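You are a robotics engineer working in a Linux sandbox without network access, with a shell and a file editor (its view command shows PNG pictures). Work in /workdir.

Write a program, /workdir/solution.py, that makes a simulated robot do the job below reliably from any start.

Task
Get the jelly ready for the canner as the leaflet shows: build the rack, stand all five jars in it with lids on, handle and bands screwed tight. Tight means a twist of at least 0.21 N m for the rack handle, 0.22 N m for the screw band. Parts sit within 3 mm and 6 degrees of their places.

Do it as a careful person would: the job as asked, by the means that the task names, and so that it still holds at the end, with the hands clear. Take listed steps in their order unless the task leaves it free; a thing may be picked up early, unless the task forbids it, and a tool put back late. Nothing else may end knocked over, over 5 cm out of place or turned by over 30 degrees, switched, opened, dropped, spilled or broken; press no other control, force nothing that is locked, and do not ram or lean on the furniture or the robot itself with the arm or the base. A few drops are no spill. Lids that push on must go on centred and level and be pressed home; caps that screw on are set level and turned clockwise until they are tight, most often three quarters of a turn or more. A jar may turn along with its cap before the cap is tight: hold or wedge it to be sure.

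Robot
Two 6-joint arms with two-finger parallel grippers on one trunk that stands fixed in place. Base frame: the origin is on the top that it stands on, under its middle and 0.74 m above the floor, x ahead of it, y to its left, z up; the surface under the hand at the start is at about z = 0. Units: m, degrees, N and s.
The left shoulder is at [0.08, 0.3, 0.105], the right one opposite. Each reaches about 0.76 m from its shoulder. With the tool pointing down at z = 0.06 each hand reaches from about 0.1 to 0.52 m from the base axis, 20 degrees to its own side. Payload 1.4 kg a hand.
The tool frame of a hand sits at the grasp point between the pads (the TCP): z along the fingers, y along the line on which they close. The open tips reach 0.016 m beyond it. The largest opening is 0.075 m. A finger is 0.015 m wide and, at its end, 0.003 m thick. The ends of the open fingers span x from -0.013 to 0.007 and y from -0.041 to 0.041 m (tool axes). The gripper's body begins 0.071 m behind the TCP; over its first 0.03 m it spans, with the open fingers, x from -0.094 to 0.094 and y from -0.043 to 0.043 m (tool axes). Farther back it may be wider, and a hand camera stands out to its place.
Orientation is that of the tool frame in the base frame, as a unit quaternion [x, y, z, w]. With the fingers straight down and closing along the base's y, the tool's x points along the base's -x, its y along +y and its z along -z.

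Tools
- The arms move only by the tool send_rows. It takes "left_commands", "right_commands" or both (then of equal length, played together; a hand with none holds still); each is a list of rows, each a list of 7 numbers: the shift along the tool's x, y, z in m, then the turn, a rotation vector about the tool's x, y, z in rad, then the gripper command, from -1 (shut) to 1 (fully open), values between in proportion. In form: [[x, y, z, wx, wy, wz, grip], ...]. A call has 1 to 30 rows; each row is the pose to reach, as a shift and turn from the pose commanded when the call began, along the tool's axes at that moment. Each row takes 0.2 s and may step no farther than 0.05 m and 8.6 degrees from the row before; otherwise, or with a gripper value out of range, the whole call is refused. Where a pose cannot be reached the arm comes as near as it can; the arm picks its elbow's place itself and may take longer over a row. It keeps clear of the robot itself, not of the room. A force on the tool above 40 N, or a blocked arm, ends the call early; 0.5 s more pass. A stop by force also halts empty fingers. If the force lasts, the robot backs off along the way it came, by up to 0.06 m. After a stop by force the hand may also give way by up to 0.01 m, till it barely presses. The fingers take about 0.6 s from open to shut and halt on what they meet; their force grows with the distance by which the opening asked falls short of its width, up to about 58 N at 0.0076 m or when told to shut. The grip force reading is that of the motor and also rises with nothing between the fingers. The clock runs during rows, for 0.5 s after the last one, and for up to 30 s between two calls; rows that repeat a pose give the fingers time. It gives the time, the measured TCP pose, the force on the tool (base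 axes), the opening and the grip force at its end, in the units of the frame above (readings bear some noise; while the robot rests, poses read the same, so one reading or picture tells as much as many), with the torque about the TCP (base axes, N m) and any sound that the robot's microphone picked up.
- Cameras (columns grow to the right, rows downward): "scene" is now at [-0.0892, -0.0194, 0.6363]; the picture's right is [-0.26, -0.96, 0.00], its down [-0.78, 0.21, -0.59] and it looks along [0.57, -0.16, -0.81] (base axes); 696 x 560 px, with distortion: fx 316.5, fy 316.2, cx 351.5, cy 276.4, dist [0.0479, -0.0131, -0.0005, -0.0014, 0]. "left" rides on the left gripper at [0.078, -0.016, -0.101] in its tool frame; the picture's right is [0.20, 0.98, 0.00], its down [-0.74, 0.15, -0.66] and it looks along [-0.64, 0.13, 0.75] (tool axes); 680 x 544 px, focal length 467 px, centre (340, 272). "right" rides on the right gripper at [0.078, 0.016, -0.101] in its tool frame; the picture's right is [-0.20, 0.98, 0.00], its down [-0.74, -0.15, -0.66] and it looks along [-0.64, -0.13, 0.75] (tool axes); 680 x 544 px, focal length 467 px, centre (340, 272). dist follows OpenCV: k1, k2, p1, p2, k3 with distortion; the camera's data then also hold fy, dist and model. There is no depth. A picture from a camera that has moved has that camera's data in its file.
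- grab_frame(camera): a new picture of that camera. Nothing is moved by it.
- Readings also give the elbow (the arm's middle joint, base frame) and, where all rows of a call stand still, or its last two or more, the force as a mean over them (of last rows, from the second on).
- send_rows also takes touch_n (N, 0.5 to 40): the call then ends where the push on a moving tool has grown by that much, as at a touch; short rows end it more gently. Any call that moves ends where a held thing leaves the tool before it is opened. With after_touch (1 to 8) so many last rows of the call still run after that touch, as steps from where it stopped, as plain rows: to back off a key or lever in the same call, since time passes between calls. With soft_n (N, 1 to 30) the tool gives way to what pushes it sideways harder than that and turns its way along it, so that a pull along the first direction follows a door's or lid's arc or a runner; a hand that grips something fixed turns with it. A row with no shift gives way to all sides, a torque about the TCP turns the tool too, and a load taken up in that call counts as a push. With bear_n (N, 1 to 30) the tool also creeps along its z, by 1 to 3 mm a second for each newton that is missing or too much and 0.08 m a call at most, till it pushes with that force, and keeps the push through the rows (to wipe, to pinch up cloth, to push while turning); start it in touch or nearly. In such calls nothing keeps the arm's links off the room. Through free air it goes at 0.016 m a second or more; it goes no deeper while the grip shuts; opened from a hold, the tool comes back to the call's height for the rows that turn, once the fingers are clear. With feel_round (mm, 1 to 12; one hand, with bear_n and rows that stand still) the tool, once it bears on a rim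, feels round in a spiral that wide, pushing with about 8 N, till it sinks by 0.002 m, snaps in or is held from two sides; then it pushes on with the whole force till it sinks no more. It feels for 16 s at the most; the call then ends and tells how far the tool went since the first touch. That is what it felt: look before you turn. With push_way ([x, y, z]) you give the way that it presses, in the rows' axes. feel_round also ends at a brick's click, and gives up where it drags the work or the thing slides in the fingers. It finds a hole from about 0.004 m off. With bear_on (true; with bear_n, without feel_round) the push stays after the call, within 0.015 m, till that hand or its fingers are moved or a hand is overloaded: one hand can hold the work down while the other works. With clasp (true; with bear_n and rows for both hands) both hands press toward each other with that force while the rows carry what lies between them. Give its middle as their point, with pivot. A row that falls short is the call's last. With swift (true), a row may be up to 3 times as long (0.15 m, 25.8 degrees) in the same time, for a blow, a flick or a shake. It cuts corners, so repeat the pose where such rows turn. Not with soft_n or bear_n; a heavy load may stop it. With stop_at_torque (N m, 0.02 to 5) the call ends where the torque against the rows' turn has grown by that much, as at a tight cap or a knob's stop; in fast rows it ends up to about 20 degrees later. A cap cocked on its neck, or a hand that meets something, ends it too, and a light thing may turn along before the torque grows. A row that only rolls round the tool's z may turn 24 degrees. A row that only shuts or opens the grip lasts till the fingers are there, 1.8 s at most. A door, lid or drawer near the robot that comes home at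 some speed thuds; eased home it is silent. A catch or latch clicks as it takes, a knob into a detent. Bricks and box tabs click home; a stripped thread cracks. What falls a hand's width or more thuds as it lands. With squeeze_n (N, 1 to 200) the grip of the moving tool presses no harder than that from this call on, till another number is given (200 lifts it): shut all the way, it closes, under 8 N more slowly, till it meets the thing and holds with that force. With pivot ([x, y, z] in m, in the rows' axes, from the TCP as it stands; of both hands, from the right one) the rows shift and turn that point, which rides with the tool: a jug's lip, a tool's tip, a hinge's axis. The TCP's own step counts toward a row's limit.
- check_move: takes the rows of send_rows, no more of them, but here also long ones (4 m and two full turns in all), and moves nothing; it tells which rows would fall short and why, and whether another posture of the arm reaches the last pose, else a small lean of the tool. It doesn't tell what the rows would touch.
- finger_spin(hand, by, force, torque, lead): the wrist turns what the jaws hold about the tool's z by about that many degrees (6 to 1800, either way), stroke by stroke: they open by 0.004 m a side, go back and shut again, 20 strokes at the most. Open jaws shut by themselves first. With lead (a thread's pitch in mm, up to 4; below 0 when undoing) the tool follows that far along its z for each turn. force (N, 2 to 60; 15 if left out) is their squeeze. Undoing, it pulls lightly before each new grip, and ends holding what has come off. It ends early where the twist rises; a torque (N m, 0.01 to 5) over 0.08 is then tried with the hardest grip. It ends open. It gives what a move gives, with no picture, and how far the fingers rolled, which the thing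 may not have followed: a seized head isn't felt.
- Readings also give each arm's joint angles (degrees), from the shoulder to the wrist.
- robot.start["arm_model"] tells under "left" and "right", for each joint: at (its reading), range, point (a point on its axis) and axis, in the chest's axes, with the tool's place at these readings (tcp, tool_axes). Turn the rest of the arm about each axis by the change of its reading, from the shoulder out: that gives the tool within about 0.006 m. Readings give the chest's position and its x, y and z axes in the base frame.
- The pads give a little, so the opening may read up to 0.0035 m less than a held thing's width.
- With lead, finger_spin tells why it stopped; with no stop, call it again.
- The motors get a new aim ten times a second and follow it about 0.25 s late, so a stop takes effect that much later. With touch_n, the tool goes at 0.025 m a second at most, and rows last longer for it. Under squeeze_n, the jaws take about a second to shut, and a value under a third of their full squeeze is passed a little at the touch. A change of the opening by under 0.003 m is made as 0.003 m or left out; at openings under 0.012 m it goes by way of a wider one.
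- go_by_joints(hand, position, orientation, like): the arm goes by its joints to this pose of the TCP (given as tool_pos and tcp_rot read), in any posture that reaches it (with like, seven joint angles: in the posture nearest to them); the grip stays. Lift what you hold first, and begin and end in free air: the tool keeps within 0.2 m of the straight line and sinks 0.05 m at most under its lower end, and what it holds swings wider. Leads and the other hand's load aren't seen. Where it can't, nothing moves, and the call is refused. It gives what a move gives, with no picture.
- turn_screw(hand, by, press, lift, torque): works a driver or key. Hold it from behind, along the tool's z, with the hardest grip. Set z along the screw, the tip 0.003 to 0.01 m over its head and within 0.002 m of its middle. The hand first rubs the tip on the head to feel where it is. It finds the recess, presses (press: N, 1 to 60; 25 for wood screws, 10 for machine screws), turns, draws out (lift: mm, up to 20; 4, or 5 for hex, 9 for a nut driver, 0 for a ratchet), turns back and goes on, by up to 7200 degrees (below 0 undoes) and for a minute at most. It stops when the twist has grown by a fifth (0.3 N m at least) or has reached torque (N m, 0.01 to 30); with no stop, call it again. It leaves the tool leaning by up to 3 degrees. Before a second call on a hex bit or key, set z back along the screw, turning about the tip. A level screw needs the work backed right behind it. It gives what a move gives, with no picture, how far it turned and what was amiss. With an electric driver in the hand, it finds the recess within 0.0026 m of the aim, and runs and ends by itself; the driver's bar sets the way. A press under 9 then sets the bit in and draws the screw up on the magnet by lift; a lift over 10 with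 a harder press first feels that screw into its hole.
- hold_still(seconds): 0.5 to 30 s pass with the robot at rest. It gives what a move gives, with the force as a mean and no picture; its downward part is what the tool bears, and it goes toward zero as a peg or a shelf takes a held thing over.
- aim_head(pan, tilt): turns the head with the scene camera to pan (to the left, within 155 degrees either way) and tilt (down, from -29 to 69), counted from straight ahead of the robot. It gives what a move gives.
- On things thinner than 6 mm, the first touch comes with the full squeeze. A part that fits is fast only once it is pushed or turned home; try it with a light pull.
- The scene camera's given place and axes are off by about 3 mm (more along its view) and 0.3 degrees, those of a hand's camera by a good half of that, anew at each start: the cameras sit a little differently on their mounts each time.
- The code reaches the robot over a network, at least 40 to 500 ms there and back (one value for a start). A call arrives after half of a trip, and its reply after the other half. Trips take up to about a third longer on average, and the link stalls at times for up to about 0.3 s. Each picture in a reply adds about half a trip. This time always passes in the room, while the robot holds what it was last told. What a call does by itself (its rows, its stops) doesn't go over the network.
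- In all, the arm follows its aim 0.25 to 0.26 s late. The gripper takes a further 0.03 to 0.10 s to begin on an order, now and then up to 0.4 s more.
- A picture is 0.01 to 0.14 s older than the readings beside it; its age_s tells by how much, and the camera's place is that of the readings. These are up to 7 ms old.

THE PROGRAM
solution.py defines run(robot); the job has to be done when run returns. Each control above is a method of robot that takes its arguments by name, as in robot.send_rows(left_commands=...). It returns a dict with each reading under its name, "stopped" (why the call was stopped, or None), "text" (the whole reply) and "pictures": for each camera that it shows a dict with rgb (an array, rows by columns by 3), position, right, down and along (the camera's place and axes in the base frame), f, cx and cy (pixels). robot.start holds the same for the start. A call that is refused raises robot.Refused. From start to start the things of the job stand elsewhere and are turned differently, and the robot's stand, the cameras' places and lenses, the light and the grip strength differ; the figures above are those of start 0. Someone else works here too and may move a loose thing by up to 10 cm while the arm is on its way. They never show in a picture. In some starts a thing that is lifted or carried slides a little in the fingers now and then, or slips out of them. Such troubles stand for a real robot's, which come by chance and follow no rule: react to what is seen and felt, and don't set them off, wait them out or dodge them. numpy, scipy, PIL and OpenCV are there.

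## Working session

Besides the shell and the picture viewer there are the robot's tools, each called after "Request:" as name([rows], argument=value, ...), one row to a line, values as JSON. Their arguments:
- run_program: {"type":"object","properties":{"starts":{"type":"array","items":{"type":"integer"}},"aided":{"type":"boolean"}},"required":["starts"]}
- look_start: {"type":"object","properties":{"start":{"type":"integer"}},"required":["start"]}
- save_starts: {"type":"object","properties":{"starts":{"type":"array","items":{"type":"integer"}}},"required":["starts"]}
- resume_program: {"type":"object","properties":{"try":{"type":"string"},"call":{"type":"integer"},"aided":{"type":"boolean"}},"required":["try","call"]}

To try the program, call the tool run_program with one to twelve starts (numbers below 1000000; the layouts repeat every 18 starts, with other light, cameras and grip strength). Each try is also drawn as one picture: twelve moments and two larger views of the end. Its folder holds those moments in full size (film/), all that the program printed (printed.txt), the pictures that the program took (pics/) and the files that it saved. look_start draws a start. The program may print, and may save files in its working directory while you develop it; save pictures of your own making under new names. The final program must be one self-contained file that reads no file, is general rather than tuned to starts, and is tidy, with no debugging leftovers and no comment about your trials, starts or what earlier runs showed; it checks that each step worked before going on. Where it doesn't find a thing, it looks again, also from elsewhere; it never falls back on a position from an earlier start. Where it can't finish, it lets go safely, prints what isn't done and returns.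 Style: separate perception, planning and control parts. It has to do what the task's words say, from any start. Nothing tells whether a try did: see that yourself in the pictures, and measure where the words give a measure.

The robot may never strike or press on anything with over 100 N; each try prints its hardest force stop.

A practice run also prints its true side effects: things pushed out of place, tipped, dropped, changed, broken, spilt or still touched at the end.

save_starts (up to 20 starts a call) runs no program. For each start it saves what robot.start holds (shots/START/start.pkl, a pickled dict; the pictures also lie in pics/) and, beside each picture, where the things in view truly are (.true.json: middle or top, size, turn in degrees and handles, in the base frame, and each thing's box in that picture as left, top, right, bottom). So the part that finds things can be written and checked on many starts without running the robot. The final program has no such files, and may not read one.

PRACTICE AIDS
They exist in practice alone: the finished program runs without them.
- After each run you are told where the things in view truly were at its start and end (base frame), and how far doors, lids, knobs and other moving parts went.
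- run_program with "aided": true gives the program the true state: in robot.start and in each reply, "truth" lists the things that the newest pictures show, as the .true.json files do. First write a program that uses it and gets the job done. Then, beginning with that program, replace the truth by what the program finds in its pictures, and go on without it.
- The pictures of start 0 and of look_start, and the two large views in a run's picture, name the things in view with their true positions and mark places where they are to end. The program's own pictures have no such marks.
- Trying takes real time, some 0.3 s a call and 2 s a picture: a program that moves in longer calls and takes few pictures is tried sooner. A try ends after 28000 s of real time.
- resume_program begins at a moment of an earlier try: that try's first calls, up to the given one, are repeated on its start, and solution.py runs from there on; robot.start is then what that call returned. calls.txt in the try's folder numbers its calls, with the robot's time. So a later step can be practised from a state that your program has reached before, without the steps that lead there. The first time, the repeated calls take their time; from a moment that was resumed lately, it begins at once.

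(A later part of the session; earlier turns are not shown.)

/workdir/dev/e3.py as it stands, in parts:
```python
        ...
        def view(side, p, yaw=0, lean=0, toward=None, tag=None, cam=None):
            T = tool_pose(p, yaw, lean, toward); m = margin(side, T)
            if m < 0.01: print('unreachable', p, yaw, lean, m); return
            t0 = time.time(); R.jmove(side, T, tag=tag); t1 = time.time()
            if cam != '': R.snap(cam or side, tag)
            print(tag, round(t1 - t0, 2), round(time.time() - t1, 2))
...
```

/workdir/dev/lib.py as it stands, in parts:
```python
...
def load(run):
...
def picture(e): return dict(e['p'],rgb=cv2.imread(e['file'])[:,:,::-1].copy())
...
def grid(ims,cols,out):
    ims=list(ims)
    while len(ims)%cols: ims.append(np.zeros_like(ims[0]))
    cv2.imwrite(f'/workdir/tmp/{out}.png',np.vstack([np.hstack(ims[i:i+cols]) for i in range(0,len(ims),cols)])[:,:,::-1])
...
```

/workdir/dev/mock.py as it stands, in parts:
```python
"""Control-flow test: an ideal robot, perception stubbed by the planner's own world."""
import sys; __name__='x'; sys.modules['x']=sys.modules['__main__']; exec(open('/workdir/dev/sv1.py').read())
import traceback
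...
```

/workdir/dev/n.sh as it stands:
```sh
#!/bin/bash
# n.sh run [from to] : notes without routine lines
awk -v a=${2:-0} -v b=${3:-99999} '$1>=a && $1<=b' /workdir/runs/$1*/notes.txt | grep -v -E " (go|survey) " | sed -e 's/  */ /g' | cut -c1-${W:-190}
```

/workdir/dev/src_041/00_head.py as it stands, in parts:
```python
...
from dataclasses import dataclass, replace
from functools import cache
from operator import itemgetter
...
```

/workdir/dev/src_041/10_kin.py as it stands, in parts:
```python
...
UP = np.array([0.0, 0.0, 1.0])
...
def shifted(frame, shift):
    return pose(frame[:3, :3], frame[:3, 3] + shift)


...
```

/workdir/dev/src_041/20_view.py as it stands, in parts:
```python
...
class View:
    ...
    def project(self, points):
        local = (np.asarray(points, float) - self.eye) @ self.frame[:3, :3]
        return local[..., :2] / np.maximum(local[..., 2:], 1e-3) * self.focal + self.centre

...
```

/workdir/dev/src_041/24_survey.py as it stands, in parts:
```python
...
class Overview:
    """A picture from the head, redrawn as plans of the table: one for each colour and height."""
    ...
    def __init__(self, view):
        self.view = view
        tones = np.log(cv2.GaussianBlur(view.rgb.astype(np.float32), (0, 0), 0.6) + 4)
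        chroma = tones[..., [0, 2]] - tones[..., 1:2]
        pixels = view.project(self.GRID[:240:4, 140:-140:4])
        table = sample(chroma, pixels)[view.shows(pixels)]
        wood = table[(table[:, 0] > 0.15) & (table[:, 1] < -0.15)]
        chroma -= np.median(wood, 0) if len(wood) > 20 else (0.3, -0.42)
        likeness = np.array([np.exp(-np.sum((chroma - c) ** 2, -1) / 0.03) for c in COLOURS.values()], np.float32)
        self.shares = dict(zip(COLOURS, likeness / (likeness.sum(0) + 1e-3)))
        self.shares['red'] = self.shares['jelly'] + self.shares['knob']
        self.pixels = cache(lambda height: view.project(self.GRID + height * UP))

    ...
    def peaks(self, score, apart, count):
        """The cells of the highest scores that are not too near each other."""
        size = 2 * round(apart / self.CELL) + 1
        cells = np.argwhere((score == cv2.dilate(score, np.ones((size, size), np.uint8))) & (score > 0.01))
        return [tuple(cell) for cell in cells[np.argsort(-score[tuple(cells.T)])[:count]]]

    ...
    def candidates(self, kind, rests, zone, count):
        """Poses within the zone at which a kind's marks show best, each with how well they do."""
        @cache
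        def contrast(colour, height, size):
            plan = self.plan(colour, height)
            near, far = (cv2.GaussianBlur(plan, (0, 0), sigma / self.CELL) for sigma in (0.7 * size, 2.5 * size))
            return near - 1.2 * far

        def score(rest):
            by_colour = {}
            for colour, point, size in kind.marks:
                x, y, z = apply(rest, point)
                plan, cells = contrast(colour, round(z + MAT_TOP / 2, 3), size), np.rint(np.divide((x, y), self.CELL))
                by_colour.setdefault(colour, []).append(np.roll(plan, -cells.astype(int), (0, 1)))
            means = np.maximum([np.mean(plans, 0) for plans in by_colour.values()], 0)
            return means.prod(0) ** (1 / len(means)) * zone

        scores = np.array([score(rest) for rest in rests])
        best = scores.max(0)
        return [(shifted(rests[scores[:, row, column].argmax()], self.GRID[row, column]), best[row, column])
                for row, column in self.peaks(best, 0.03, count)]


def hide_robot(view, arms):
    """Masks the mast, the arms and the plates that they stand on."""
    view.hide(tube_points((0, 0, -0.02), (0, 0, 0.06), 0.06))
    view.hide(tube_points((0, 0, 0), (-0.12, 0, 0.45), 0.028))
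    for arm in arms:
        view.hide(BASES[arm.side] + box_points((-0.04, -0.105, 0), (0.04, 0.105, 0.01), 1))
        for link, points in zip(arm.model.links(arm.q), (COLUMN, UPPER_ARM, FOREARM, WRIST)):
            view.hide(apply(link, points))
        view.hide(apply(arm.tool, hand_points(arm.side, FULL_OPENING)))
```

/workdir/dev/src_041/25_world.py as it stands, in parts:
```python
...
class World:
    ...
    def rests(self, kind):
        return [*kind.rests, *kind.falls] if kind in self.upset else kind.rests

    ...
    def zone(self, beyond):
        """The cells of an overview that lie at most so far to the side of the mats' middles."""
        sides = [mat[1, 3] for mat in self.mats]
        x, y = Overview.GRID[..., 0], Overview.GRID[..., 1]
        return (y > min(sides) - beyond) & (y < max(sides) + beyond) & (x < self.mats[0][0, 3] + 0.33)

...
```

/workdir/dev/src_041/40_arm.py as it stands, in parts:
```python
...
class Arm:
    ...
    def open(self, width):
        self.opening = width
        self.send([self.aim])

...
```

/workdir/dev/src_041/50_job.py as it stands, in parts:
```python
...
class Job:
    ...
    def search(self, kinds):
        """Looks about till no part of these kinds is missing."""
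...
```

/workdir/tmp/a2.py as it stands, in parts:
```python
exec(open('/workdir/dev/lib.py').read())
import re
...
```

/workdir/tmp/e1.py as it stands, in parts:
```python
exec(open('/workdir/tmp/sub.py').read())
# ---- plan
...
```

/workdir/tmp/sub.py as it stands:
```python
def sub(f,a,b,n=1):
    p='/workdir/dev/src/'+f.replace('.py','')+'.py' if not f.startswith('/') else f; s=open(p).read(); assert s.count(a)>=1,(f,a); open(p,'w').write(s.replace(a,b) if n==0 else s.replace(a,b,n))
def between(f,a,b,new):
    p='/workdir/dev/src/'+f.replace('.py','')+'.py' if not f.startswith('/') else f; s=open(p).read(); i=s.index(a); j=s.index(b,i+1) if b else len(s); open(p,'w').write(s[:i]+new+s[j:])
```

```bash
cd /workdir && python3 - <<'EOF'
exec(open('/workdir/tmp/sub.py').read())
sub('24_survey',"self.pixels = cache(lambda height: view.project(self.GRID + height * UP))","self.pixels = lru_cache(4)(lambda height: view.project(Overview.GRID + height * UP).astype(np.float32))")
sub('00_head',"from functools import cache","from functools import cache, lru_cache")
between('24_survey',"        scores = np.array([score(rest) for rest in rests])","\n\ndef hide_robot","""        best, which = np.zeros(zone.shape), np.zeros(zone.shape, int)
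        for k, scores in enumerate(map(score, rests)):
            best, which = np.maximum(best, scores), np.where(scores > best, k, which)
        return [(shifted(rests[which[cell]], self.GRID[cell]), best[cell]) for cell in self.peaks(best, 0.03, count)]
""")
EOF
python3 tmp/mem.py; grep -n "cache" dev/src/*.py; for s in 100; do grep -n -E "HOP|SEATED|SETBACK" runs/041_start$s/notes.txt | cut -c1-210 | sed -n '12,60p'; done
```

```text
import 115.928
load 115.928
update 210.664 2.5430827140808105
update 211.608 2.0769503116607666
update 211.608 2.5013391971588135
update 211.608 2.2762720584869385
room 211.608 (4, 900, 650)
dev/src/00_head.py:6:from functools import cache, lru_cache
dev/src/24_survey.py:35:        self.pixels = lru_cache(4)(lambda height: view.project(Overview.GRID + height * UP).astype(np.float32))
dev/src/24_survey.py:74:        @cache
dev/src/30_room.py:19:@cache
245:  619 #329 p70 SEATED jar place=0 off=(1.4 0.7 1.1|0.0 0.1 0.0) T[jel -1,-1 z6 y-106 t0] T[pla +55,+36 z0 y-92 t0]
246:  619 #330 p71 HOP jar right grip0 lean-20 from (475,-9,8.0 t0) to 1 (338,-203,6.0 t0) cost 1.7 q[  46   48  -34  -18   19 -105]
264:  667 #355 p76 SEATED jar place=1 off=(-0.5 1.0 0.9|-0.3 0.0 -0.0) T[jel +4,-1 z6 y5 t0] T[pla -15,+62 z0 y-92 t0]
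265:  667 #356 p77 HOP jar left grip0 lean40 from (487,82,8.0 t0) to 3 (341,-77,6.0 t0) cost 1.8 q[-26  20  10 -70   2   3]
300:  743 #399 p86 SEATED jar place=3 off=(0.4 1.0 0.3|0.1 0.1 0.0) T[jel +1,-1 z6 y-131 t0] T[pla -22,-62 z0 y-92 t0]
301:  743 #400 p87 HOP jar left grip0 lean10 from (473,199,8.0 t0) to None (145,-96,0.0 t0) cost 3.2 q[-14  35 -20 -25  -1  -4]
310:  777 #417 p91 HOP jar right grip0 lean0 from (145,-96,-0.0 t0) to 2 (385,-142,6.0 t0) cost 0.2 q[ 68   0  29 -29   0  -2]
329:  834 #447 p96 SEATED jar place=2 off=(-0.7 -0.1 0.5|0.0 -0.0 0.0) T[jel +1,+2 z6 y173 t0] T[pla -66,+3 z0 y-92 t0]
330:  834 #448 p97 HOP lid right grip0 lean-0 from (321,24,19.0 t0) to 3 (344,-80,68.0 t0) cost 0.0 q[ 51  45 -28 -18   0   1]
343:  863 #466 p101 SEATED lid place=3 off=(1.6 -0.4 -0.4|0.4 0.4 -0.0) T[lid -1,+0 z66 y-105 t0] T[jel -1,+0 z6 y-131 t0]
344:  863 #467 p102 HOP lid right grip0 lean10 from (395,23,19.0 t0) to 2 (388,-142,68.0 t0) cost 0.5 q[ 44  47 -31 -26   1   4]
360:  900 #491 p107 SEATED lid place=2 off=(0.7 -8.8 -0.9|-0.7 0.4 0.0) T[lid -8,+7 z63 y-93 t9] T[jel -3,-1 z6 y-180 t0]
361:  900 #491 p107 SETBACK the lid doesn't sit well check_seat:2520 < install:2498 < attempt:2662
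363:  909 #494 p108 HOP lid right grip0 lean-0 from (382,-134,67.1 t1) to 1 (341,-205,68.0 t0) cost 2.8 q[ 22  27  -8 -19  -1  47]
369:  927 #500 p110 SETBACK the fingers missed the lid close_on:2097 < seize:2103 < take:2126 < install:2492 < attempt:2662
415: 1068 #556 p134 HOP lid right grip0 lean-10 from (321,111,19.0 t0) to 4 (270,-99,68.0 t0) cost 1.2 q[ 49  48 -30 -20 -10  99]
428: 1106 #577 p138 SEATED lid place=4 off=(2.1 0.4 -0.7|0.5 -0.1 -0.0) T[lid -0,-1 z66 y53 t0] T[jel -0,-1 z6 y-166 t0]
429: 1108 #579 p139 HOP lid right grip0 lean-10 from (461,-73,11.0 t0) to 1 (341,-204,68.0 t0) cost 1.7 q[ 39  49 -29 -18  10 -81]
432: 1113 #582 p140 SETBACK the lid is not where it was take:2114 < install:2492 < attempt:2662
475: 1220 #630 p162 HOP lid right grip0 lean-0 from (461,-71,11.0 t0) to 2 (388,-141,68.0 t0) cost 1.6 q[ 35  49 -32 -17   0 -75]
478: 1229 #634 p163 SETBACK the lid is not where it was take:2114 < install:2492 < attempt:2662
526: 1378 #691 p188 HOP lid left grip0 lean-20 from (246,200,19.0 t0) to 0 (266,-177,68.0 t0) cost 2.7 q[-29  20  19 -20   0   1]
557: 1454 #733 p197 SEATED lid place=0 off=(0.1 -0.2 0.4|1.4 1.1 -0.0) T[lid +1,+1 z65 y110 t4] T[jel -2,+1 z6 y-106 t0]
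558: 1456 #735 p198 HOP lid right grip0 lean-0 from (423,-68,11.0 t0) to 2 (387,-140,68.0 t0) cost 3.2 q[ 35  49 -32 -17   0 -25]
562: 1480 #741 p199 SETBACK the lid is not where it was take:2114 < install:2492 < attempt:2662
605: 1584 #789 p221 HOP lid right grip0 lean10 from (460,-72,11.0 t0) to 2 (387,-140,68.0 t0) cost 1.7 q[ 29  46 -27 -29   2   9]
608: 1592 #793 p222 SETBACK the lid is not where it was take:2114 < install:2492 < attempt:2662
654: 1738 #849 p246 HOP lid right grip0 lean20 from (462,-72,11.0 t0) to 2 (388,-141,68.0 t0) cost 2.8 q[ 30  35  -8 -47   3   9]
657: 1745 #853 p247 SETBACK the lid is not where it was take:2114 < install:2492 < attempt:2662
700: 1851 #903 p269 HOP lid right grip0 lean-10 from (461,-69,11.0 t0) to 1 (340,-204,68.0 t0) cost 2.2 q[ 39  49 -30 -18  10 -81]
703: 1858 #906 p270 SETBACK the lid is not where it was take:2114 < install:2492 < attempt:2662
751: 1999 #963 p295 HOP lid right grip0 lean-0 from (423,-67,11.0 t0) to 2 (388,-141,68.0 t0) cost 4.4 q[ 35  49 -32 -17   0 -25]
754: 2006 #966 p296 SETBACK the lid is not where it was take:2114 < install:2492 < attempt:2662
799: 2114 #1017 p319 HOP lid right grip0 lean30 from (327,211,19.0 t0) to 1 (340,-204,68.0 t0) cost 4.5 q[ 61  57 -45 -40  -9 -17]
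812: 2149 #1037 p323 SEATED lid place=1 off=(1.7 -0.4 0.2|-0.8 0.4 -0.0) T[lid +0,-2 z66 y-67 t0] T[jel +0,-1 z6 y5 t0]
813: 2151 #1039 p324 HOP lid right grip0 lean-0 from (423,-68,11.0 t0) to 2 (388,-141,68.0 t0) cost 5.6 q[ 35  49 -32 -17   0 -25]
816: 2157 #1042 p325 SETBACK the lid is not where it was take:2114 < install:2492 < attempt:2662
```

```bash
cd /workdir && cat dev/src/20_view.py dev/src/21_fit.py
```

```text
# ---------------------------------------------------------------------------
# Perception: pictures and the rack plate
# ---------------------------------------------------------------------------

PLATE_RADIUS, PLATE_TOP = 0.104, 0.006
PLATE_HOLES = np.array([radius * heading(2 * np.pi * k / count)
                        for radius, count in ((0.028, 10), (0.048, 15), (0.068, 20), (0.088, 25))
                        for k in range(count)])


class View:
    """An undistorted picture with its camera's pose and the part of it that the robot hides."""

    def __init__(self, picture, frame=None):
        self.rgb = np.ascontiguousarray(picture['rgb'])
        self.focal = picture['f']
        self.centre = np.array([picture['cx'], picture['cy']]) - 0.5
        self.matrix = np.array([[self.focal, 0, self.centre[0]], [0, self.focal, self.centre[1]], [0, 0, 1]])
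        self.hidden = np.zeros(self.rgb.shape[:2], np.uint8)
        if 'dist' in picture:
            lens = self.matrix.copy()
            lens[1, 1] = picture['fy']
            self.rgb, shown = (cv2.undistort(image, lens, np.array(picture['dist'], float), None, self.matrix)
                               for image in (self.rgb, 255 - self.hidden))
            self.hidden = cv2.dilate((shown < 255).view(np.uint8), np.ones((5, 5)))
        self.told = pose(nearest_rotation([picture[k] for k in ('right', 'down', 'along')]), picture['position'])
        self.frame = self.told if frame is None else frame
        self.tensor = None

    @property
    def eye(self):
        return self.frame[:3, 3]

    def slopes(self):
        """The colour structure tensor (xx, xy, yy) of the picture's log tones."""
        if self.tensor is None:
            tone = np.log(cv2.GaussianBlur(self.rgb.astype(np.float32), (0, 0), 0.7) + 30)
            du, dv = (cv2.Sobel(tone, cv2.CV_32F, *order) / 4 for order in ((1, 0), (0, 1)))
            self.tensor = np.dstack([(du * du).sum(2), (du * dv).sum(2), (dv * dv).sum(2)])
        return self.tensor

    def project(self, points):
        local = (np.asarray(points, float) - self.eye) @ self.frame[:3, :3]
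        return local[..., :2] / np.maximum(local[..., 2:], 1e-3) * self.focal + self.centre

    def rays(self, pixels):
        flat = (np.asarray(pixels, float) - self.centre) / self.focal
        return np.concatenate([flat, np.ones(flat.shape[:-1] + (1,))], -1) @ self.frame[:3, :3].T

    def on_level(self, pixels, height):
        rays = self.rays(pixels)
        return self.eye + rays * (height - self.eye[2]) / np.minimum(rays[..., 2:], -1e-3)

    def shows(self, pixels, border=3):
        rows, columns = self.hidden.shape
        u, v = pixels[..., 0], pixels[..., 1]
        inside = (u > border) & (v > border) & (u < columns - 1 - border) & (v < rows - 1 - border)
        return inside & (self.hidden[np.where(inside, v, 0).astype(int), np.where(inside, u, 0).astype(int)] == 0)

    def hide(self, corners, spare=3):
        """Masks the outline of a convex body."""
        ahead = corners[(corners - self.eye) @ self.frame[:3, 2] > 0.004]
        if len(ahead) > 2:
            hull = cv2.convexHull(np.clip(self.project(ahead), -9000, 9000).round().astype(np.int32))
            cv2.fillConvexPoly(self.hidden, hull, 1)
            cv2.polylines(self.hidden, [hull], True, 1, 2 * spare + 1)


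def sample(image, pixels):
    grid = np.asarray(pixels, np.float32).reshape(-1, pixels.shape[-2], 2)
    values = cv2.remap(image, grid, None, cv2.INTER_LINEAR, borderMode=cv2.BORDER_REPLICATE)
    return values.reshape(pixels.shape[:-1] + image.shape[2:])


def dark_spots(view):
    """Centres of small dark grey ellipses, in pixels."""
    grey = cv2.GaussianBlur(view.rgb.astype(np.float32).mean(2), (0, 0), 0.8)
    ground = cv2.morphologyEx(grey, cv2.MORPH_CLOSE, cv2.getStructuringElement(cv2.MORPH_ELLIPSE, (31, 31)))
    count, labels, boxes, centres = cv2.connectedComponentsWithStats((grey < 0.8 * ground).astype(np.uint8))
    spots = []
    for label in range(1, count):
        left, top, wide, high, area = boxes[label]
        if not 14 < area < 700:
            continue
        patch = labels[top:top + high, left:left + wide] == label
        thin, long = np.linalg.eigvalsh(np.cov(np.nonzero(patch)))
        colour = view.rgb[top:top + high, left:left + wide][patch].mean(0)
        if long < 8 * thin and area > 3.8 * np.pi * np.sqrt(thin * long) and np.ptp(colour) < 0.3 * colour.max():
            spots.append(centres[label])
    spots = np.reshape(spots, (-1, 2))
    return spots[view.shows(spots, 8)]


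def grow_hole_match(seen, placed, seed):
    """Extends a match of two holes to all seen ones. Returns which fit, and their holes."""
    holes = cKDTree(PLATE_HOLES[:, :2])
    for reach in (0.04, 0.06, 0.09, 0.3, 0.3):
        miss, index = holes.query(placed)
        use = (miss < 0.004) & (np.linalg.norm(seen - seen[seed], axis=1) < reach)
        if use.sum() < 6:
            return np.zeros(len(seen), bool), index
        if reach < 0.05:
            spread = np.c_[seen, np.ones(len(seen))]
            placed = spread @ np.linalg.lstsq(spread[use], PLATE_HOLES[index[use], :2], rcond=None)[0]
        elif (mapping := cv2.findHomography(seen[use], PLATE_HOLES[index[use], :2])[0]) is not None:
            placed = cv2.perspectiveTransform(seen[None], mapping)[0]
    miss, index = holes.query(placed)
    return miss < 0.0008, index


def match_holes(seen):
    """Pairs spots, given on the plate's level, with the hole pattern."""
    near, holes = cKDTree(seen), cKDTree(PLATE_HOLES[:, :2])
    spots, pattern = seen @ (1, 1j), PLATE_HOLES[:, :2] @ (1, 1j)
    one_fifth = np.flatnonzero((np.angle(pattern) + 0.01) % (2 * np.pi) < 0.4 * np.pi)
    best = np.zeros(len(seen), bool), None
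    for a in np.argsort(near.query(seen, 7)[0].sum(1))[:4]:
        b = near.query(seen[a], 2)[1][1]
        for i in one_fifth:
            for j in holes.query(PLATE_HOLES[i, :2], 7)[1][1:]:
                scale = (pattern[j] - pattern[i]) / (spots[b] - spots[a])
                if 0.75 < abs(scale) < 1.3:
                    placed = (spots - spots[a]) * scale + pattern[i]
                    match = grow_hole_match(seen, np.c_[placed.real, placed.imag], a)
                    best = max(best, match, key=lambda m: m[0].sum())
        if best[0].sum() > 0.8 * len(seen):
            break
    return best


def sight_plate(view, middle):
    """The plate's pose in the camera's frame and the number of holes seen, or None."""
    spots = dark_spots(view)
    seen = view.on_level(spots, PLATE_TOP)[:, :2]
    near = np.linalg.norm(seen - middle[:2], axis=1) < 0.15
    if near.sum() < 16:
        return None
    fits, index = match_holes(seen[near])
    if fits.sum() < max(16, 0.55 * near.sum()):
        return None
    holes, spots = PLATE_HOLES[index[fits]], spots[near][fits]
    _, turn, place = cv2.solvePnP(holes, spots, view.matrix, None, flags=cv2.SOLVEPNP_IPPE)
    turn, place = cv2.solvePnPRefineLM(holes, spots, view.matrix, None, turn, place)
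    return pose(rot(turn.ravel()), place.ravel()), int(fits.sum())


def plate_pose(values):
    return pose(rot((0, 0, values[2])), (values[0], values[1], PLATE_TOP))


def fifths(a, b):
    """The turn, by whole fifths, that brings one pose of the plate nearest to another. Its holes repeat so."""
    return pose(rot(UP * 0.4 * np.pi * np.round(bearing((inverse(a) @ b)[:3, 0]) / (0.4 * np.pi))))


def calibrate(sightings, guesses, middle):
    """Fits both arms' models and the plate's pose to sightings of the plate, whose middle the head has seen.

    Returns the models, the plate's pose and each sighting's remaining error in m."""
    size = len(ArmModel.SPREAD)
    torques = [gravity_torques(s['read']) for s in sightings]

    def seen_plate(models, s, torque):
        model = models[s['side']]
        return model.tool(model.true_joints(s['read'], s['ways'], torque)) @ model.mount @ s['plate']

    def unpack(x):
        return ({side: ArmModel(side, guesses[side].mount, guesses[side].home, x[k * size:(k + 1) * size])
                 for k, side in enumerate(SIDES)}, plate_pose(x[-3:]))

    def errors(x):
        models, plate = unpack(x)
        seen = [seen_plate(models, sighting, torque) for sighting, torque in zip(sightings, torques)]
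        return np.array([gap(plate @ fifths(plate, each), each) for each in seen])

    def residuals(x):
        return np.r_[(errors(x) / np.repeat([0.0004, 0.002], 3)).ravel(), x[:-3] / np.tile(ArmModel.SPREAD, 2),
                     (x[-3:-1] - middle[:2]) / 0.003]

    rough = seen_plate(guesses, sightings[0], torques[0])
    start = np.r_[np.zeros(2 * size), rough[:2, 3], bearing(rough[:3, 0])]
    x = least_squares(residuals, start, x_scale=np.r_[np.tile(ArmModel.SPREAD, 2), 0.01, 0.01, 0.04], max_nfev=8).x
    return *unpack(x), np.linalg.norm(errors(x)[:, :3], axis=1)


# ---------------------------------------------------------------------------
# Perception: fitting a part's outline to a picture
# ---------------------------------------------------------------------------

EDGE_LEVEL = 0.12    # change of tone over two pixels that counts as half an edge


def ring(count):
    """Outward directions and tangents round a level circle."""
    angles = (np.arange(count) + 0.5) * 2 * np.pi / count
    out = np.c_[np.cos(angles), np.sin(angles), np.zeros(count)]
    return out, np.cross(UP, out)


def along_line(a, b, count):
    a, b = np.asarray(a, float), np.asarray(b, float)
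    return a + (np.arange(count)[:, None] + 0.5) / count * (b - a), np.tile(unit(b - a), (count, 1))


class Lines:
    """A shape whose outline is the same straight edges from every side: (from, to, number of points)."""

    middle = np.zeros(3)

    def __init__(self, edges):
        self.traced = tuple(map(np.vstack, zip(*(along_line(*edge) for edge in edges))))

    def outline(self, eye):
        return self.traced


class Turned:
    """A part that is round about its z, with its origin in its foot. Sizes are (radius, height) in mm."""

    def __init__(self, solid, rims, walls=()):
        self.rims = np.reshape(rims, (-1, 2)) / 1000
        self.walls = np.reshape(walls, (-1, 2, 2)) / 1000
        self.middle = np.mean(solid, 0) * (0, 0.001) @ [[0, 0, 0], UP]
        section = np.zeros((520, 160), np.uint8)
        both_halves = [(20 + 4 * (r if r > 0 else -5), 20 + 4 * z) for r, z in solid]
        cv2.fillPoly(section, [np.round(both_halves).astype(np.int32)], 1)
        self.section = cv2.erode(section, np.ones((3, 3), np.uint8))

    def contains(self, points):
        column = np.minimum(20.5 + 4000 * np.hypot(points[..., 0], points[..., 1]), 159).astype(int)
        return self.section[np.clip(20.5 + 4000 * points[..., 2], 0, 519).astype(int), column]

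    def blocks(self, points, eye):
        """Whether the part itself stands between these points and the eye."""
        way = (eye - points) / np.linalg.norm(eye - points, axis=1, keepdims=True)
        return self.contains(points[:, None] + way[:, None] * np.geomspace(0.0008, 0.12, 60)[:, None]).any(1)

    def edges(self, eye):
        pieces = []
        for radius, height in self.rims:
            out, tangent = ring(int(14 + 1500 * radius))
            pieces.append((out * radius + height * UP, tangent))
        for (r0, z0), (r1, z1) in self.walls:
            cosine = (r0 + (r1 - r0) / (z1 - z0) * (eye[2] - z0)) / max(np.hypot(eye[0], eye[1]), 1e-6)
            for turn in (-1, 1) if abs(cosine) < 1 else ():
                out = heading(bearing(eye) + turn * np.arccos(cosine))
                pieces.append(along_line(out * r0 + z0 * UP, out * r1 + z1 * UP, int(2 + 400 * abs(z1 - z0))))
        return pieces

    def outline(self, eye):
        """Points on the edges that show from the eye, and the edges' directions there."""
        points, tangents = map(np.vstack, zip(*self.edges(eye)))
        shown = ~self.blocks(points, eye)
        return points[shown], tangents[shown]


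class Wheel(Turned):
    """A turned part with level rings of round section: wires, or the rounded edges of a knob."""

    def __init__(self, hub, ring_middles, ring_radius, wire_radius):
        super().__init__(*hub)
        self.ring_middles, self.ring_radius, self.wire_radius = ring_middles, ring_radius, wire_radius

    def edges(self, eye):
        pieces = super().edges(eye)
        out, tangent = ring(24)
        for middle in self.ring_middles:
            wire = middle + out * self.ring_radius
            across = np.cross(tangent, eye - wire)
            across *= self.wire_radius / np.linalg.norm(across, axis=1, keepdims=True)
            pieces += [(wire + across, tangent), (wire - across, tangent)]
        return pieces


class Group:
    """Parts, each a shape and a pose, as one shape. Others may stand in the way without counting to it."""

    middle = np.zeros(3)

    def __init__(self, members, screens=()):
        self.members, self.screens = list(members), list(screens)

    def outline(self, eye):
        pieces = []
        for member in self.members:
            shape, frame = member
            points, tangents = shape.outline(apply(inverse(frame), eye))
            points, tangents = apply(frame, points), tangents @ frame[:3, :3].T
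            for other in self.members + self.screens:
                if other is not member and len(points):
                    shown = ~other[0].blocks(apply(inverse(other[1]), points), apply(inverse(other[1]), eye))
                    points, tangents = points[shown], tangents[shown]
            pieces.append((points, tangents))
        return tuple(map(np.vstack, zip(*pieces)))


def trace(view, shape, frame):
    """The outline of a shape where the picture shows it: base-frame points, pixels and pixel normals."""
    points, tangents = shape.outline(apply(inverse(frame), view.eye))
    points, tangents = apply(frame, points), tangents @ frame[:3, :3].T
    pixels = view.project(points)
    way = view.project(points + 1e-4 * tangents) - pixels
    normals = way[:, ::-1] * (1, -1) / np.maximum(np.linalg.norm(way, axis=1, keepdims=True), 1e-9)
    shown = view.shows(pixels)
    return points[shown], pixels[shown], normals[shown]


def point_weights(view, points, pixels):
    """Lets outline points count for less where they crowd together, as on a rim that is seen edge on."""
    apart = 0.0014 * view.focal / np.linalg.norm(points.mean(0) - view.eye)
    return 1 / cKDTree(pixels).query_ball_point(pixels, apart, return_length=True)


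def edge_strength(view, pixels, normals):
    """How plainly an edge runs through each pixel across its normal, from 0 to 1."""
    xx, xy, yy = np.moveaxis(sample(view.slopes(), pixels), -1, 0)
    across = np.abs(xx * normals[..., 0] ** 2 + 2 * xy * normals[..., 0] * normals[..., 1] + yy * normals[..., 1] ** 2)
    plain = np.maximum(np.sqrt(across) - np.sqrt(np.abs(xx + yy - across)), 0)
    return plain / (plain + EDGE_LEVEL)


def nearest_edges(view, pixels, normals, reach):
    """For each pixel, the distance along its normal to the likeliest edge, and that edge's strength."""
    steps = np.arange(-np.ceil(2 * reach) - 1, np.ceil(2 * reach) + 2) / 2
    line = pixels[:, None] + normals[:, None] * steps[:, None]
    sideways = normals[:, None, ::-1] * (1.3, -1.3)
    strength = sum(edge_strength(view, line + k * sideways, normals[:, None]) for k in (-1, 0, 1)) / 3
    before, peak, after = strength[:, :-2], strength[:, 1:-1], strength[:, 2:]
    merit = np.where((peak > before) & (peak >= after), peak, 0) * np.exp(-(steps[1:-1] / reach) ** 2)
    best = np.arange(len(pixels)), merit.argmax(1)
    bend = np.minimum(before[best] - 2 * peak[best] + after[best], -1e-6)
    distance = steps[1:-1][best[1]] + np.clip(0.25 * (before[best] - after[best]) / bend, -0.25, 0.25)
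    return distance, np.where(merit[best] > 0, peak[best], 0)


def best_shifts(view, pixels, normals, weights, reach, count):
    """The shifts of an outline in the picture, within reach, that lay it on most edges."""
    steps = np.arange(-reach, reach + 1, 1.5)
    shifts = np.stack(np.meshgrid(steps, steps), -1).reshape(-1, 2)
    thin = slice(None, None, len(pixels) // 120 + 1)
    score = (edge_strength(view, shifts[:, None] + pixels[thin], normals[thin]) @ weights[thin]).reshape(len(steps), -1)
    score = cv2.GaussianBlur(score.astype(np.float32), (0, 0), 0.8)
    peaks = np.flatnonzero(score == cv2.dilate(score, np.ones((5, 5), np.uint8)))
    return shifts[peaks[np.argsort(-score.ravel()[peaks])[:count]]]


def settle_outline(view, shape, frame, guess, spread, axes, reaches):
    """Draws the outline onto the nearest edges, held near the guess by the spread of each motion."""
    to_base = np.kron(np.eye(2), axes)
    for reach in reaches:
        points, pixels, normals = trace(view, shape, frame)
        if len(points) < 12:
            break
        distance, strength = nearest_edges(view, pixels, normals, reach)
        strength *= point_weights(view, points, pixels)
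        pivot, held = apply(frame, shape.middle), apply(guess, shape.middle)
        slope = np.stack([np.sum((view.project(points + 1e-5 * a) - pixels) * normals, 1) for a in np.eye(3)], 1) * 1e5
        rates = np.c_[slope, np.cross(points - pivot, slope)] @ to_base * spread
        strayed = np.r_[pivot - held, gap(guess, frame)[3:]] @ to_base / spread
        step = np.zeros(6)
        for _ in range(5):
            weight = 0.4 * strength / (1 + ((distance - rates @ step) / (0.3 * reach)) ** 2) ** 2
            step = np.linalg.solve((rates.T * weight) @ rates + np.eye(6), (rates.T * weight) @ distance - strayed)
        step = to_base @ (step * spread)
        frame = pose(rot(step[3:]), pivot + step[:3]) @ shifted(frame, -pivot)
    return frame


def support(view, shape, frame):
    """How well the picture bears out this pose, from 0 to 1."""
    points, pixels, normals = trace(view, shape, frame)
    if len(pixels) < 12:
        return 0.0
    distance, strength = nearest_edges(view, pixels, normals, 2)
    return float(np.average(np.minimum(strength / 0.4, 1) * np.exp(-(distance / 1.2) ** 2),
                            weights=point_weights(view, points, pixels)))


def fit_outline(view, shape, guesses, spread, search, axes=np.eye(3)):
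    """The pose, within `search` m of one of the guesses, that fits the picture best, and its support.

    The first guess is the likeliest one, and wins where another is barely better."""
    best = 0.0, guesses[0], 0.0
    for guess in guesses:
        points, pixels, normals = trace(view, shape, guess)
        if len(points) < 12:
            continue
        middle = apply(guess, shape.middle)
        scale = view.focal / ((middle - view.eye) @ view.frame[:3, 2])
        wide = axes * np.asarray(spread[:3]) ** 2 @ axes.T
        rates = np.stack([view.project(middle + 1e-4 * a) - view.project(middle) for a in np.eye(3)], 1) * 1e4
        for shift in best_shifts(view, pixels, normals, point_weights(view, points, pixels), min(search * scale, 70), 3):
            start = shifted(guess, wide @ rates.T @ np.linalg.solve(rates @ wide @ rates.T, shift))
            frame = settle_outline(view, shape, start, guess, np.asarray(spread), axes, (5, 4, 3, 2.5, 2, 2))
            fit = support(view, shape, frame)
            best = max(best, (fit + 0.02 * (guess is guesses[0]), frame, fit), key=first)
    return best[1:]
```

```bash
cd /workdir && W=170 dev/n.sh 041_start100 863 930; grep -E " survey " runs/041_start100/notes.txt | cut -c1-150 | sed -n '1,12p;26,34p'
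cat > tmp/v.py <<'EOF'
exec(open('/workdir/dev/lib.py').read())
def sheet(run,nums,cols=3,scale=.75,out='o'):
    log,P=load(run); ims=[]
    for n in nums:
        im=cv2.resize(picture(P[n])['rgb'],(int(680*scale),int(544*scale)),interpolation=cv2.INTER_AREA); cv2.putText(im,str(n),(5,20),0,.7,(255,255,0),2); ims.append(im)
    grid(ims,cols,out)
if __name__=='__main__' and len(sys.argv)>2: sheet('041_start'+sys.argv[1] if len(sys.argv[1])==3 else sys.argv[1],[int(a) for a in sys.argv[2:]],3 if len(sys.argv)!=6 else 2)
EOF
python3 tmp/v.py 100 104 106 107 109 110 139
```

```text
 863 #466 p101 racked fit=0.79 moved=(-1.5 -0.5 -0.4|-0.1 -0.5 -0.0)
 863 #466 p101 SEATED lid place=3 off=(1.6 -0.4 -0.4|0.4 0.4 -0.0) T[lid -1,+0 z66 y-105 t0] T[jel -1,+0 z6 y-131 t0]
 863 #467 p102 HOP lid right grip0 lean10 from (395,23,19.0 t0) to 2 (388,-142,68.0 t0) cost 0.5 q[ 44 47 -31 -26 1 4]
 867 #469 p103 locate lid fit=0.88 (399,27,19.9 t0) moved=(3.4 4.2 0.9|-0.0 -0.1 -0.0) T[lid -2,+0 z17 y-90 t0]
 869 #471 p104 locate lid fit=0.88 (399,27,20.9 t0) moved=(0.2 0.3 1.1|0.3 -0.3 0.0) T[lid -2,-0 z17 y-90 t0]
 873 #473 p104 shut width=42.60 miss=(0.1 -0.8 -0.1|0.1 -0.0 -0.1) moved=(0.1 0.8 -4.2|-0.3 0.2 0.4)
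 880 #477 p105 in hand lid fit=0.84 moved=(0.3 -0.3 -0.1|-0.0 -0.3 0.0)
 880 #477 p105 racked fit=0.66 moved=(0.4 1.3 1.2|0.1 0.1 -0.0)
 880 #477 p105 aim miss=(0.3 2.8 -0.0|-0.1 0.5 -0.2)
 881 #479 p106 in hand lid fit=0.84 moved=(0.1 -0.0 -0.1|0.0 -0.0 -0.0)
 881 #479 p106 racked fit=0.62 moved=(-0.4 0.2 0.8|0.0 0.1 0.0)
 881 #479 p106 aim miss=(0.3 1.6 -0.0|0.1 -0.2 0.1)
 893 #486 p106 trim n=7 miss=[-0.26 0.18]
 896 #487 p106 lowered sunk=-5.60 off=[0.27 -0.69] T[lid -1,+1 z75 y-100 t1]
 900 #491 p107 racked fit=0.46 moved=(-5.6 6.9 -0.9|0.8 0.1 0.0)
 900 #491 p107 SEATED lid place=2 off=(0.7 -8.8 -0.9|-0.7 0.4 0.0) T[lid -8,+7 z63 y-93 t9] T[jel -3,-1 z6 y-180 t0]
 900 #491 p107 SETBACK the lid doesn't sit well check_seat:2520 < install:2498 < attempt:2662
 909 #494 p108 HOP lid right grip0 lean-0 from (382,-134,67.1 t1) to 1 (341,-205,68.0 t0) cost 2.8 q[ 22 27 -8 -19 -1 47]
 917 #496 p109 locate lid fit=0.54 (381,-137,67.2 t1) moved=(-1.3 -2.6 0.1|0.4 0.1 0.0) T[lid -1,+3 z63 y-93 t9]
 919 #498 p110 locate lid fit=0.56 (382,-135,66.9 t0) moved=(1.7 1.5 -0.3|0.4 0.3 0.0) T[lid -2,+1 z63 y-93 t9]
 927 #500 p110 shut width=46.50 miss=(-0.7 -0.4 -0.3|0.1 0.2 -0.2) moved=(0.6 -2.7 -0.6|-0.8 -0.1 0.0)
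 927 #500 p110 SETBACK the fingers missed the lid close_on:2097 < seize:2103 < take:2126 < install:2492 < attempt:2662
   15 #5 p1 survey j(396,200) j(396,111) j(487,82) j(475,-9) j(473,199) b(43,134) b(120,32) b(221,-467) b(219,-362) h_(384,-630) d(389,-480) l(321,199
   79 #38 p16 survey j(396,200) j(396,111) j(487,82) j(475,-9) j(473,199) b(43,134) b(120,32) b(221,-467) b(219,-362) h_(384,-630) d(389,-480) l(321,1
   85 #40 p17 survey j(396,200) j(396,111) j(487,82) j(475,-9) j(473,199) b(43,134) b(120,32) b(221,-467) b(219,-362) h_(384,-630) d(389,-480) l(321,1
   93 #43 p18 survey j(396,200) j(396,111) j(487,82) j(475,-9) j(473,199) b(43,134) b(120,32) b(221,-467) b(219,-362) b(141,-500) h_(384,-630) d(389,-
  973 #512 p114 survey b(43,134) b(120,32) b(221,-467) b(219,-362) b(141,-500) l(321,199) l(321,111) l(246,200)
  978 #514 p115 survey b(43,134) b(120,32) b(221,-467) b(219,-362) b(141,-500) l(321,199) l(321,111) l(246,200)
  985 #517 p116 survey b(43,134) b(120,32) b(221,-467) b(219,-362) b(141,-500) l(321,199) l(321,111) l(246,200)
  991 #520 p117 survey b(43,134) b(120,32) b(221,-467) b(219,-362) b(141,-500) l(321,199) l(321,111) l(246,200)
  994 #522 p118 survey b(43,134) b(120,32) b(221,-467) b(219,-362) b(141,-500) l(321,199) l(321,111) l(246,200)
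  996 #524 p119 survey b(43,134) b(120,32) b(221,-467) b(219,-362) b(141,-500) l(321,199) l(321,111) l(246,200)
 1002 #526 p120 survey b(43,134) b(120,32) b(221,-467) b(219,-362) b(141,-500) l(321,199) l(321,111) l(246,200)
 1006 #528 p121 survey b(43,134) b(120,32) b(221,-467) b(219,-362) b(141,-500) l(321,199) l(321,111) l(246,200)
 1125 #586 p142 survey b(43,134) b(120,32) b(221,-467) b(219,-362) b(141,-500) l(321,199) l(246,200)
 1130 #588 p143 survey b(43,134) b(120,32) b(221,-467) b(219,-362) b(141,-500) l(321,199) l(246,200)
 1138 #591 p144 survey b(43,134) b(120,32) b(221,-467) b(219,-362) b(141,-500) l(321,199) l(246,200)
 1144 #594 p145 survey b(43,134) b(120,32) b(221,-467) b(219,-362) b(141,-500) l(321,199) l(246,200)
 1146 #596 p146 survey b(43,134) b(120,32) b(221,-467) b(219,-362) b(141,-500) l(321,199) l(246,200)
 1148 #598 p147 survey b(43,134) b(120,32) b(221,-467) b(219,-362) b(141,-500) l(321,199) l(246,200)
 1155 #600 p148 survey b(43,134) b(120,32) b(221,-467) b(219,-362) b(141,-500) l(321,199) l(246,200)
 1159 #602 p149 survey b(43,134) b(120,32) b(221,-467) b(219,-362) b(141,-500) l(321,199) l(246,200)
 1165 #604 p150 survey b(43,134) b(120,32) b(221,-467) b(219,-362) b(141,-500) l(321,199) l(246,200)
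```

View /workdir/tmp/o.png

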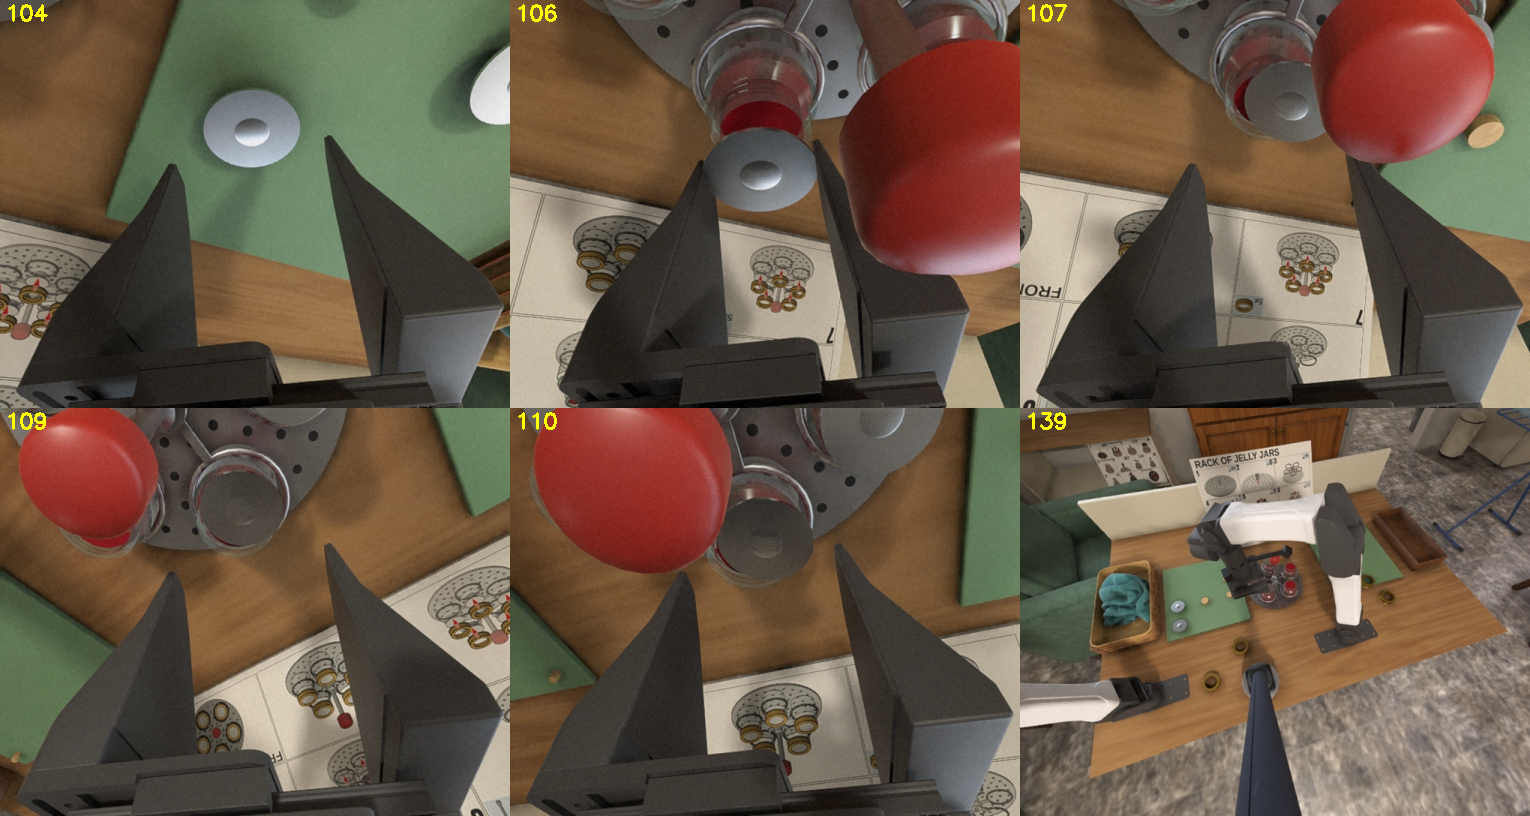

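```bash
cd /workdir && cat > dev/st.py <<'EOF'
import sys,re,glob
run,kind=sys.argv[1:3]
for d in sorted(glob.glob(f'/workdir/runs/{run}*')):
    L=open(d+'/notes.txt').read().split('\n'); on=False; s=''
    for l in L:
        l=re.sub(' +',' ',l).strip()
        if ' HOP ' in l:
            if on: print(s)
            on=f'HOP {kind} ' in l
            m=re.search(r'^(\d+) #\d+ (p\d+) HOP .* (left|right) grip\d lean(\S+) from (\S+ \S+) to (\S+) .*cost (\S+) q\[(.*)\]',l)
            s=f'{d[-3:]} {m[1]} {m[2]} {m[3][0]}{m[4]} >{m[6]} c{m[7]}'
        elif on:
            if m:=re.search(r'lowered sunk=(\S+) off=\[(\S+) (\S+)\] T\[\w+ (\S+) (z\d+) y\S+ (t\d+)',l): s+=f' |{float(m[1]):.1f} {m[5]}'
            if m:=re.search(r'tilted on foot=\[\S+ \S+ (\S+)\] T\[\w+ (\S+) (z\d+) y\S+ (t\d+)',l): s+=f'>{float(m[1]):.1f} {m[3]}'
            if m:=re.search(r'hangs fits=(.*\]) T',l): s+=' h'+m[1].replace('0.','.')
            if m:=re.search(r'SEATED .* off=(\(.*\)|None)( T\[\w+ (\S+) (z\d+) y\S+ (t\d+)\])?',l):
                v=[float(x) for x in re.findall(r'-?[\d.]+',m[1])]
                s+=' => '+('%.1f %.1f t%.1f'%((v[0]**2+v[1]**2)**.5,v[2],(v[3]**2+v[4]**2)**.5) if v else 'None')+f' T{m[4]}{m[5]}'
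            if m:=re.search(r'SETBACK (.*?) \w+:\d',l): s+=' !!'+m[1][:40]; print(s); on=False
            if on and ('TURNING' in l): print(s); on=False
    if on: print(s)
EOF
python3 dev/st.py 041 lid | grep -v "not where"
```

```text
100 834 p97 r-0 >3 c0.0 |2.8 z65 => 1.6 -0.4 t0.6 Tz66t0
100 863 p102 r10 >2 c0.5 |-5.6 z75 => 8.8 -0.9 t0.8 Tz63t9 !!the lid doesn't sit well
100 909 p108 r-0 >1 c2.8 !!the fingers missed the lid
100 1068 p134 r-10 >4 c1.2 |2.0 z65 => 2.1 -0.7 t0.5 Tz66t0
100 1378 p188 l-20 >0 c2.7 |-6.9 z74 |-6.5 z74 => 0.2 0.4 t1.8 Tz65t4
100 2114 p319 r30 >1 c4.5 |2.9 z65 => 1.7 0.2 t0.9 Tz66t0
102 672 p81 l-0 >3 c0.1 |-2.3 z71 => 3.9 -0.8 t0.3 Tz66t0
102 704 p86 l-0 >1 c0.2 |-2.4 z71 => 1.9 -1.2 t0.8 Tz66t0
102 730 p91 l10 >4 c0.3 |-3.8 z73 => 2.2 -1.0 t0.4 Tz66t0
102 762 p96 l-0 >0 c1.0 |-3.5 z73 => 3.3 -1.5 t0.3 Tz66t0
102 797 p101 l-10 >2 c1.1 |-3.2 z72 => 1.2 -0.8 t0.8 Tz66t0
103 1107 p112 r10 >1 c0.3 |3.0 z65 => 0.5 -1.1 t0.3 Tz66t0
103 1140 p117 l-10 >2 c1.1 |-0.1 z69 => 1.3 -1.1 t1.3 Tz66t0
103 1186 p123 r20 >3 c1.9 |3.7 z65 => 0.6 -0.2 t0.2 Tz66t0
103 1246 p129 r40 >4 c5.2 |4.0 z65 => 2.2 -0.3 t0.3 Tz66t0
103 1287 p135 l-0 >None c4.1
103 1326 p139 r10 >0 c1.0 |-4.7 z73 => 3.8 0.9 t4.6 Tz63t8 !!the lid doesn't sit well
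103 1384 p145 r-0 >0 c5.6 !!the lid has slipped
103 1424 p151 r-10 >0 c6.4 |-4.6 z75 => 2.1 -1.8 t0.4 Tz66t0
104 871 p88 r10 >4 c0.3 |3.0 z66 => 1.1 -0.0 t0.2 Tz66t0
104 909 p94 r-10 >2 c1.4 |2.9 z65 => 2.1 -1.4 t0.9 Tz66t0
104 951 p99 l-10 >0 c1.6 |2.2 z65 => 0.8 -0.3 t1.8 Tz65t4
104 995 p104 l-20 >1 c2.1 |2.0 z66 => 0.5 -0.3 t1.3 Tz66t0
104 1036 p111 l-0 >None c3.7
104 1068 p115 r10 >3 c0.7 |1.3 z67 => 0.4 -0.4 t0.5 Tz66t0
104 1188 p131 r-0 >0 c5.3 |-1.7 z70 => 0.4 -1.3 t0.8 Tz66t0
105 668 p81 l-0 >3 c0.1 |-4.3 z73 => 2.2 -1.0 t1.5 Tz66t0
105 698 p87 l-0 >0 c0.3 |3.0 z65 => 1.0 -0.4 t0.4 Tz66t0
105 735 p92 l10 >1 c0.3 |2.5 z65 => 1.3 -0.9 t2.4 Tz65t4
105 778 p98 l-10 >4 c1.2 |-6.3 z74 => 5.2 -0.8 t2.1 Tz63t8
105 809 p103 l10 >2 c2.3 |-4.0 z73 => 1.6 -0.3 t0.4 Tz66t0
105 1507 p178 l-0 >4 c6.1 |-3.0 z71 => 1.1 -0.8 t0.7 Tz66t0
106 697 p85 l-0 >4 c0.0 |-1.1 z71 => 2.4 -1.5 t0.1 Tz66t0
106 726 p92 l-0 >1 c0.0 |-0.4 z70 => 1.9 -1.4 t0.3 Tz66t0
106 759 p97 l-0 >0 c0.2 |-2.1 z71 => 0.9 -1.2 t0.7 Tz66t0
106 786 p103 l-10 >3 c0.9 |-4.6 z73 => 8.7 1.6 t0.2 Tz68t0 !!the lid doesn't sit well
106 831 p109 l30 >2 c5.6 |-2.0 z71 => 2.6 -0.6 t0.1 Tz66t0
106 866 p115 l-0 >3 c1.4 |-3.2 z72 => 0.8 -0.6 t0.6 Tz66t0
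107 1253 p142 r10 >1 c0.3 |-2.7 z72 => 0.5 -0.9 t0.1 Tz66t0
107 1287 p147 r-10 >2 c1.3 |3.8 z66 => 2.8 -1.6 t0.7 Tz66t0
107 1317 p152 r20 >3 c2.2 |3.8 z66 => 0.9 -0.4 t0.2 Tz66t0
107 1354 p157 r40 >4 c5.9 |-1.9 z71 => 1.0 1.1 t0.8 Tz66t0
107 1386 p162 l-0 >None c3.4
107 1424 p166 r10 >0 c0.4 |-0.1 z68 => 0.4 -1.0 t0.2 Tz66t0
108 1060 p117 r-0 >3 c0.3 |3.8 z66 => 0.9 -2.1 t0.3 Tz66t0
108 1101 p123 r10 >4 c0.3 |0.5 z68 => 0.9 -1.4 t0.6 Tz66t0
108 1136 p128 r-10 >2 c1.6 |-3.4 z72 => 1.3 -0.7 t0.6 Tz66t0
108 1182 p134 l-10 >0 c1.7 |3.2 z65 => 1.3 -1.3 t0.9 Tz66t0
108 1226 p139 l-20 >1 c2.4 |-6.0 z73 => 3.9 -0.6 t1.4 Tz66t0
109 853 p95 l-0 >2 c0.0 |-3.5 z73 => 1.6 -0.5 t0.4 Tz66t0
109 893 p100 l-0 >0 c0.0 |-3.1 z72 => 2.8 -1.1 t0.4 Tz66t0
109 921 p105 l10 >1 c0.4 |-4.9 z73 => 10.0 -0.1 t1.0 Tz68t0 !!the lid doesn't sit well
109 967 p110 l10 >4 c5.0 |-6.8 z75 |-7.3 z75 |-6.2 z75 => 1.1 -0.0 t0.1 Tz66t0
109 1025 p117 l-10 >3 c1.1 |-2.1 z69 => 4.0 -0.6 t0.8 Tz66t0
109 1062 p122 l10 >1 c4.1 |3.6 z65 => 0.4 -0.7 t0.3 Tz66t0
110 749 p81 r10 >4 c0.3 |-4.5 z73 => 1.8 0.0 t0.1 Tz66t0
110 776 p86 l-10 >0 c1.2 |2.6 z66 => 0.7 -0.7 t0.4 Tz66t0
110 824 p91 r20 >1 c2.0 |3.0 z65 => 0.4 -0.3 t0.2 Tz66t0
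110 880 p96 r40 >2 c5.6 |-2.4 z70 => 2.0 0.2 t0.7 Tz66t0
110 918 p102 l-0 >None c3.5
110 958 p106 r10 >3 c0.4 |-2.1 z70 => 1.1 -0.1 t0.1 Tz66t0
```

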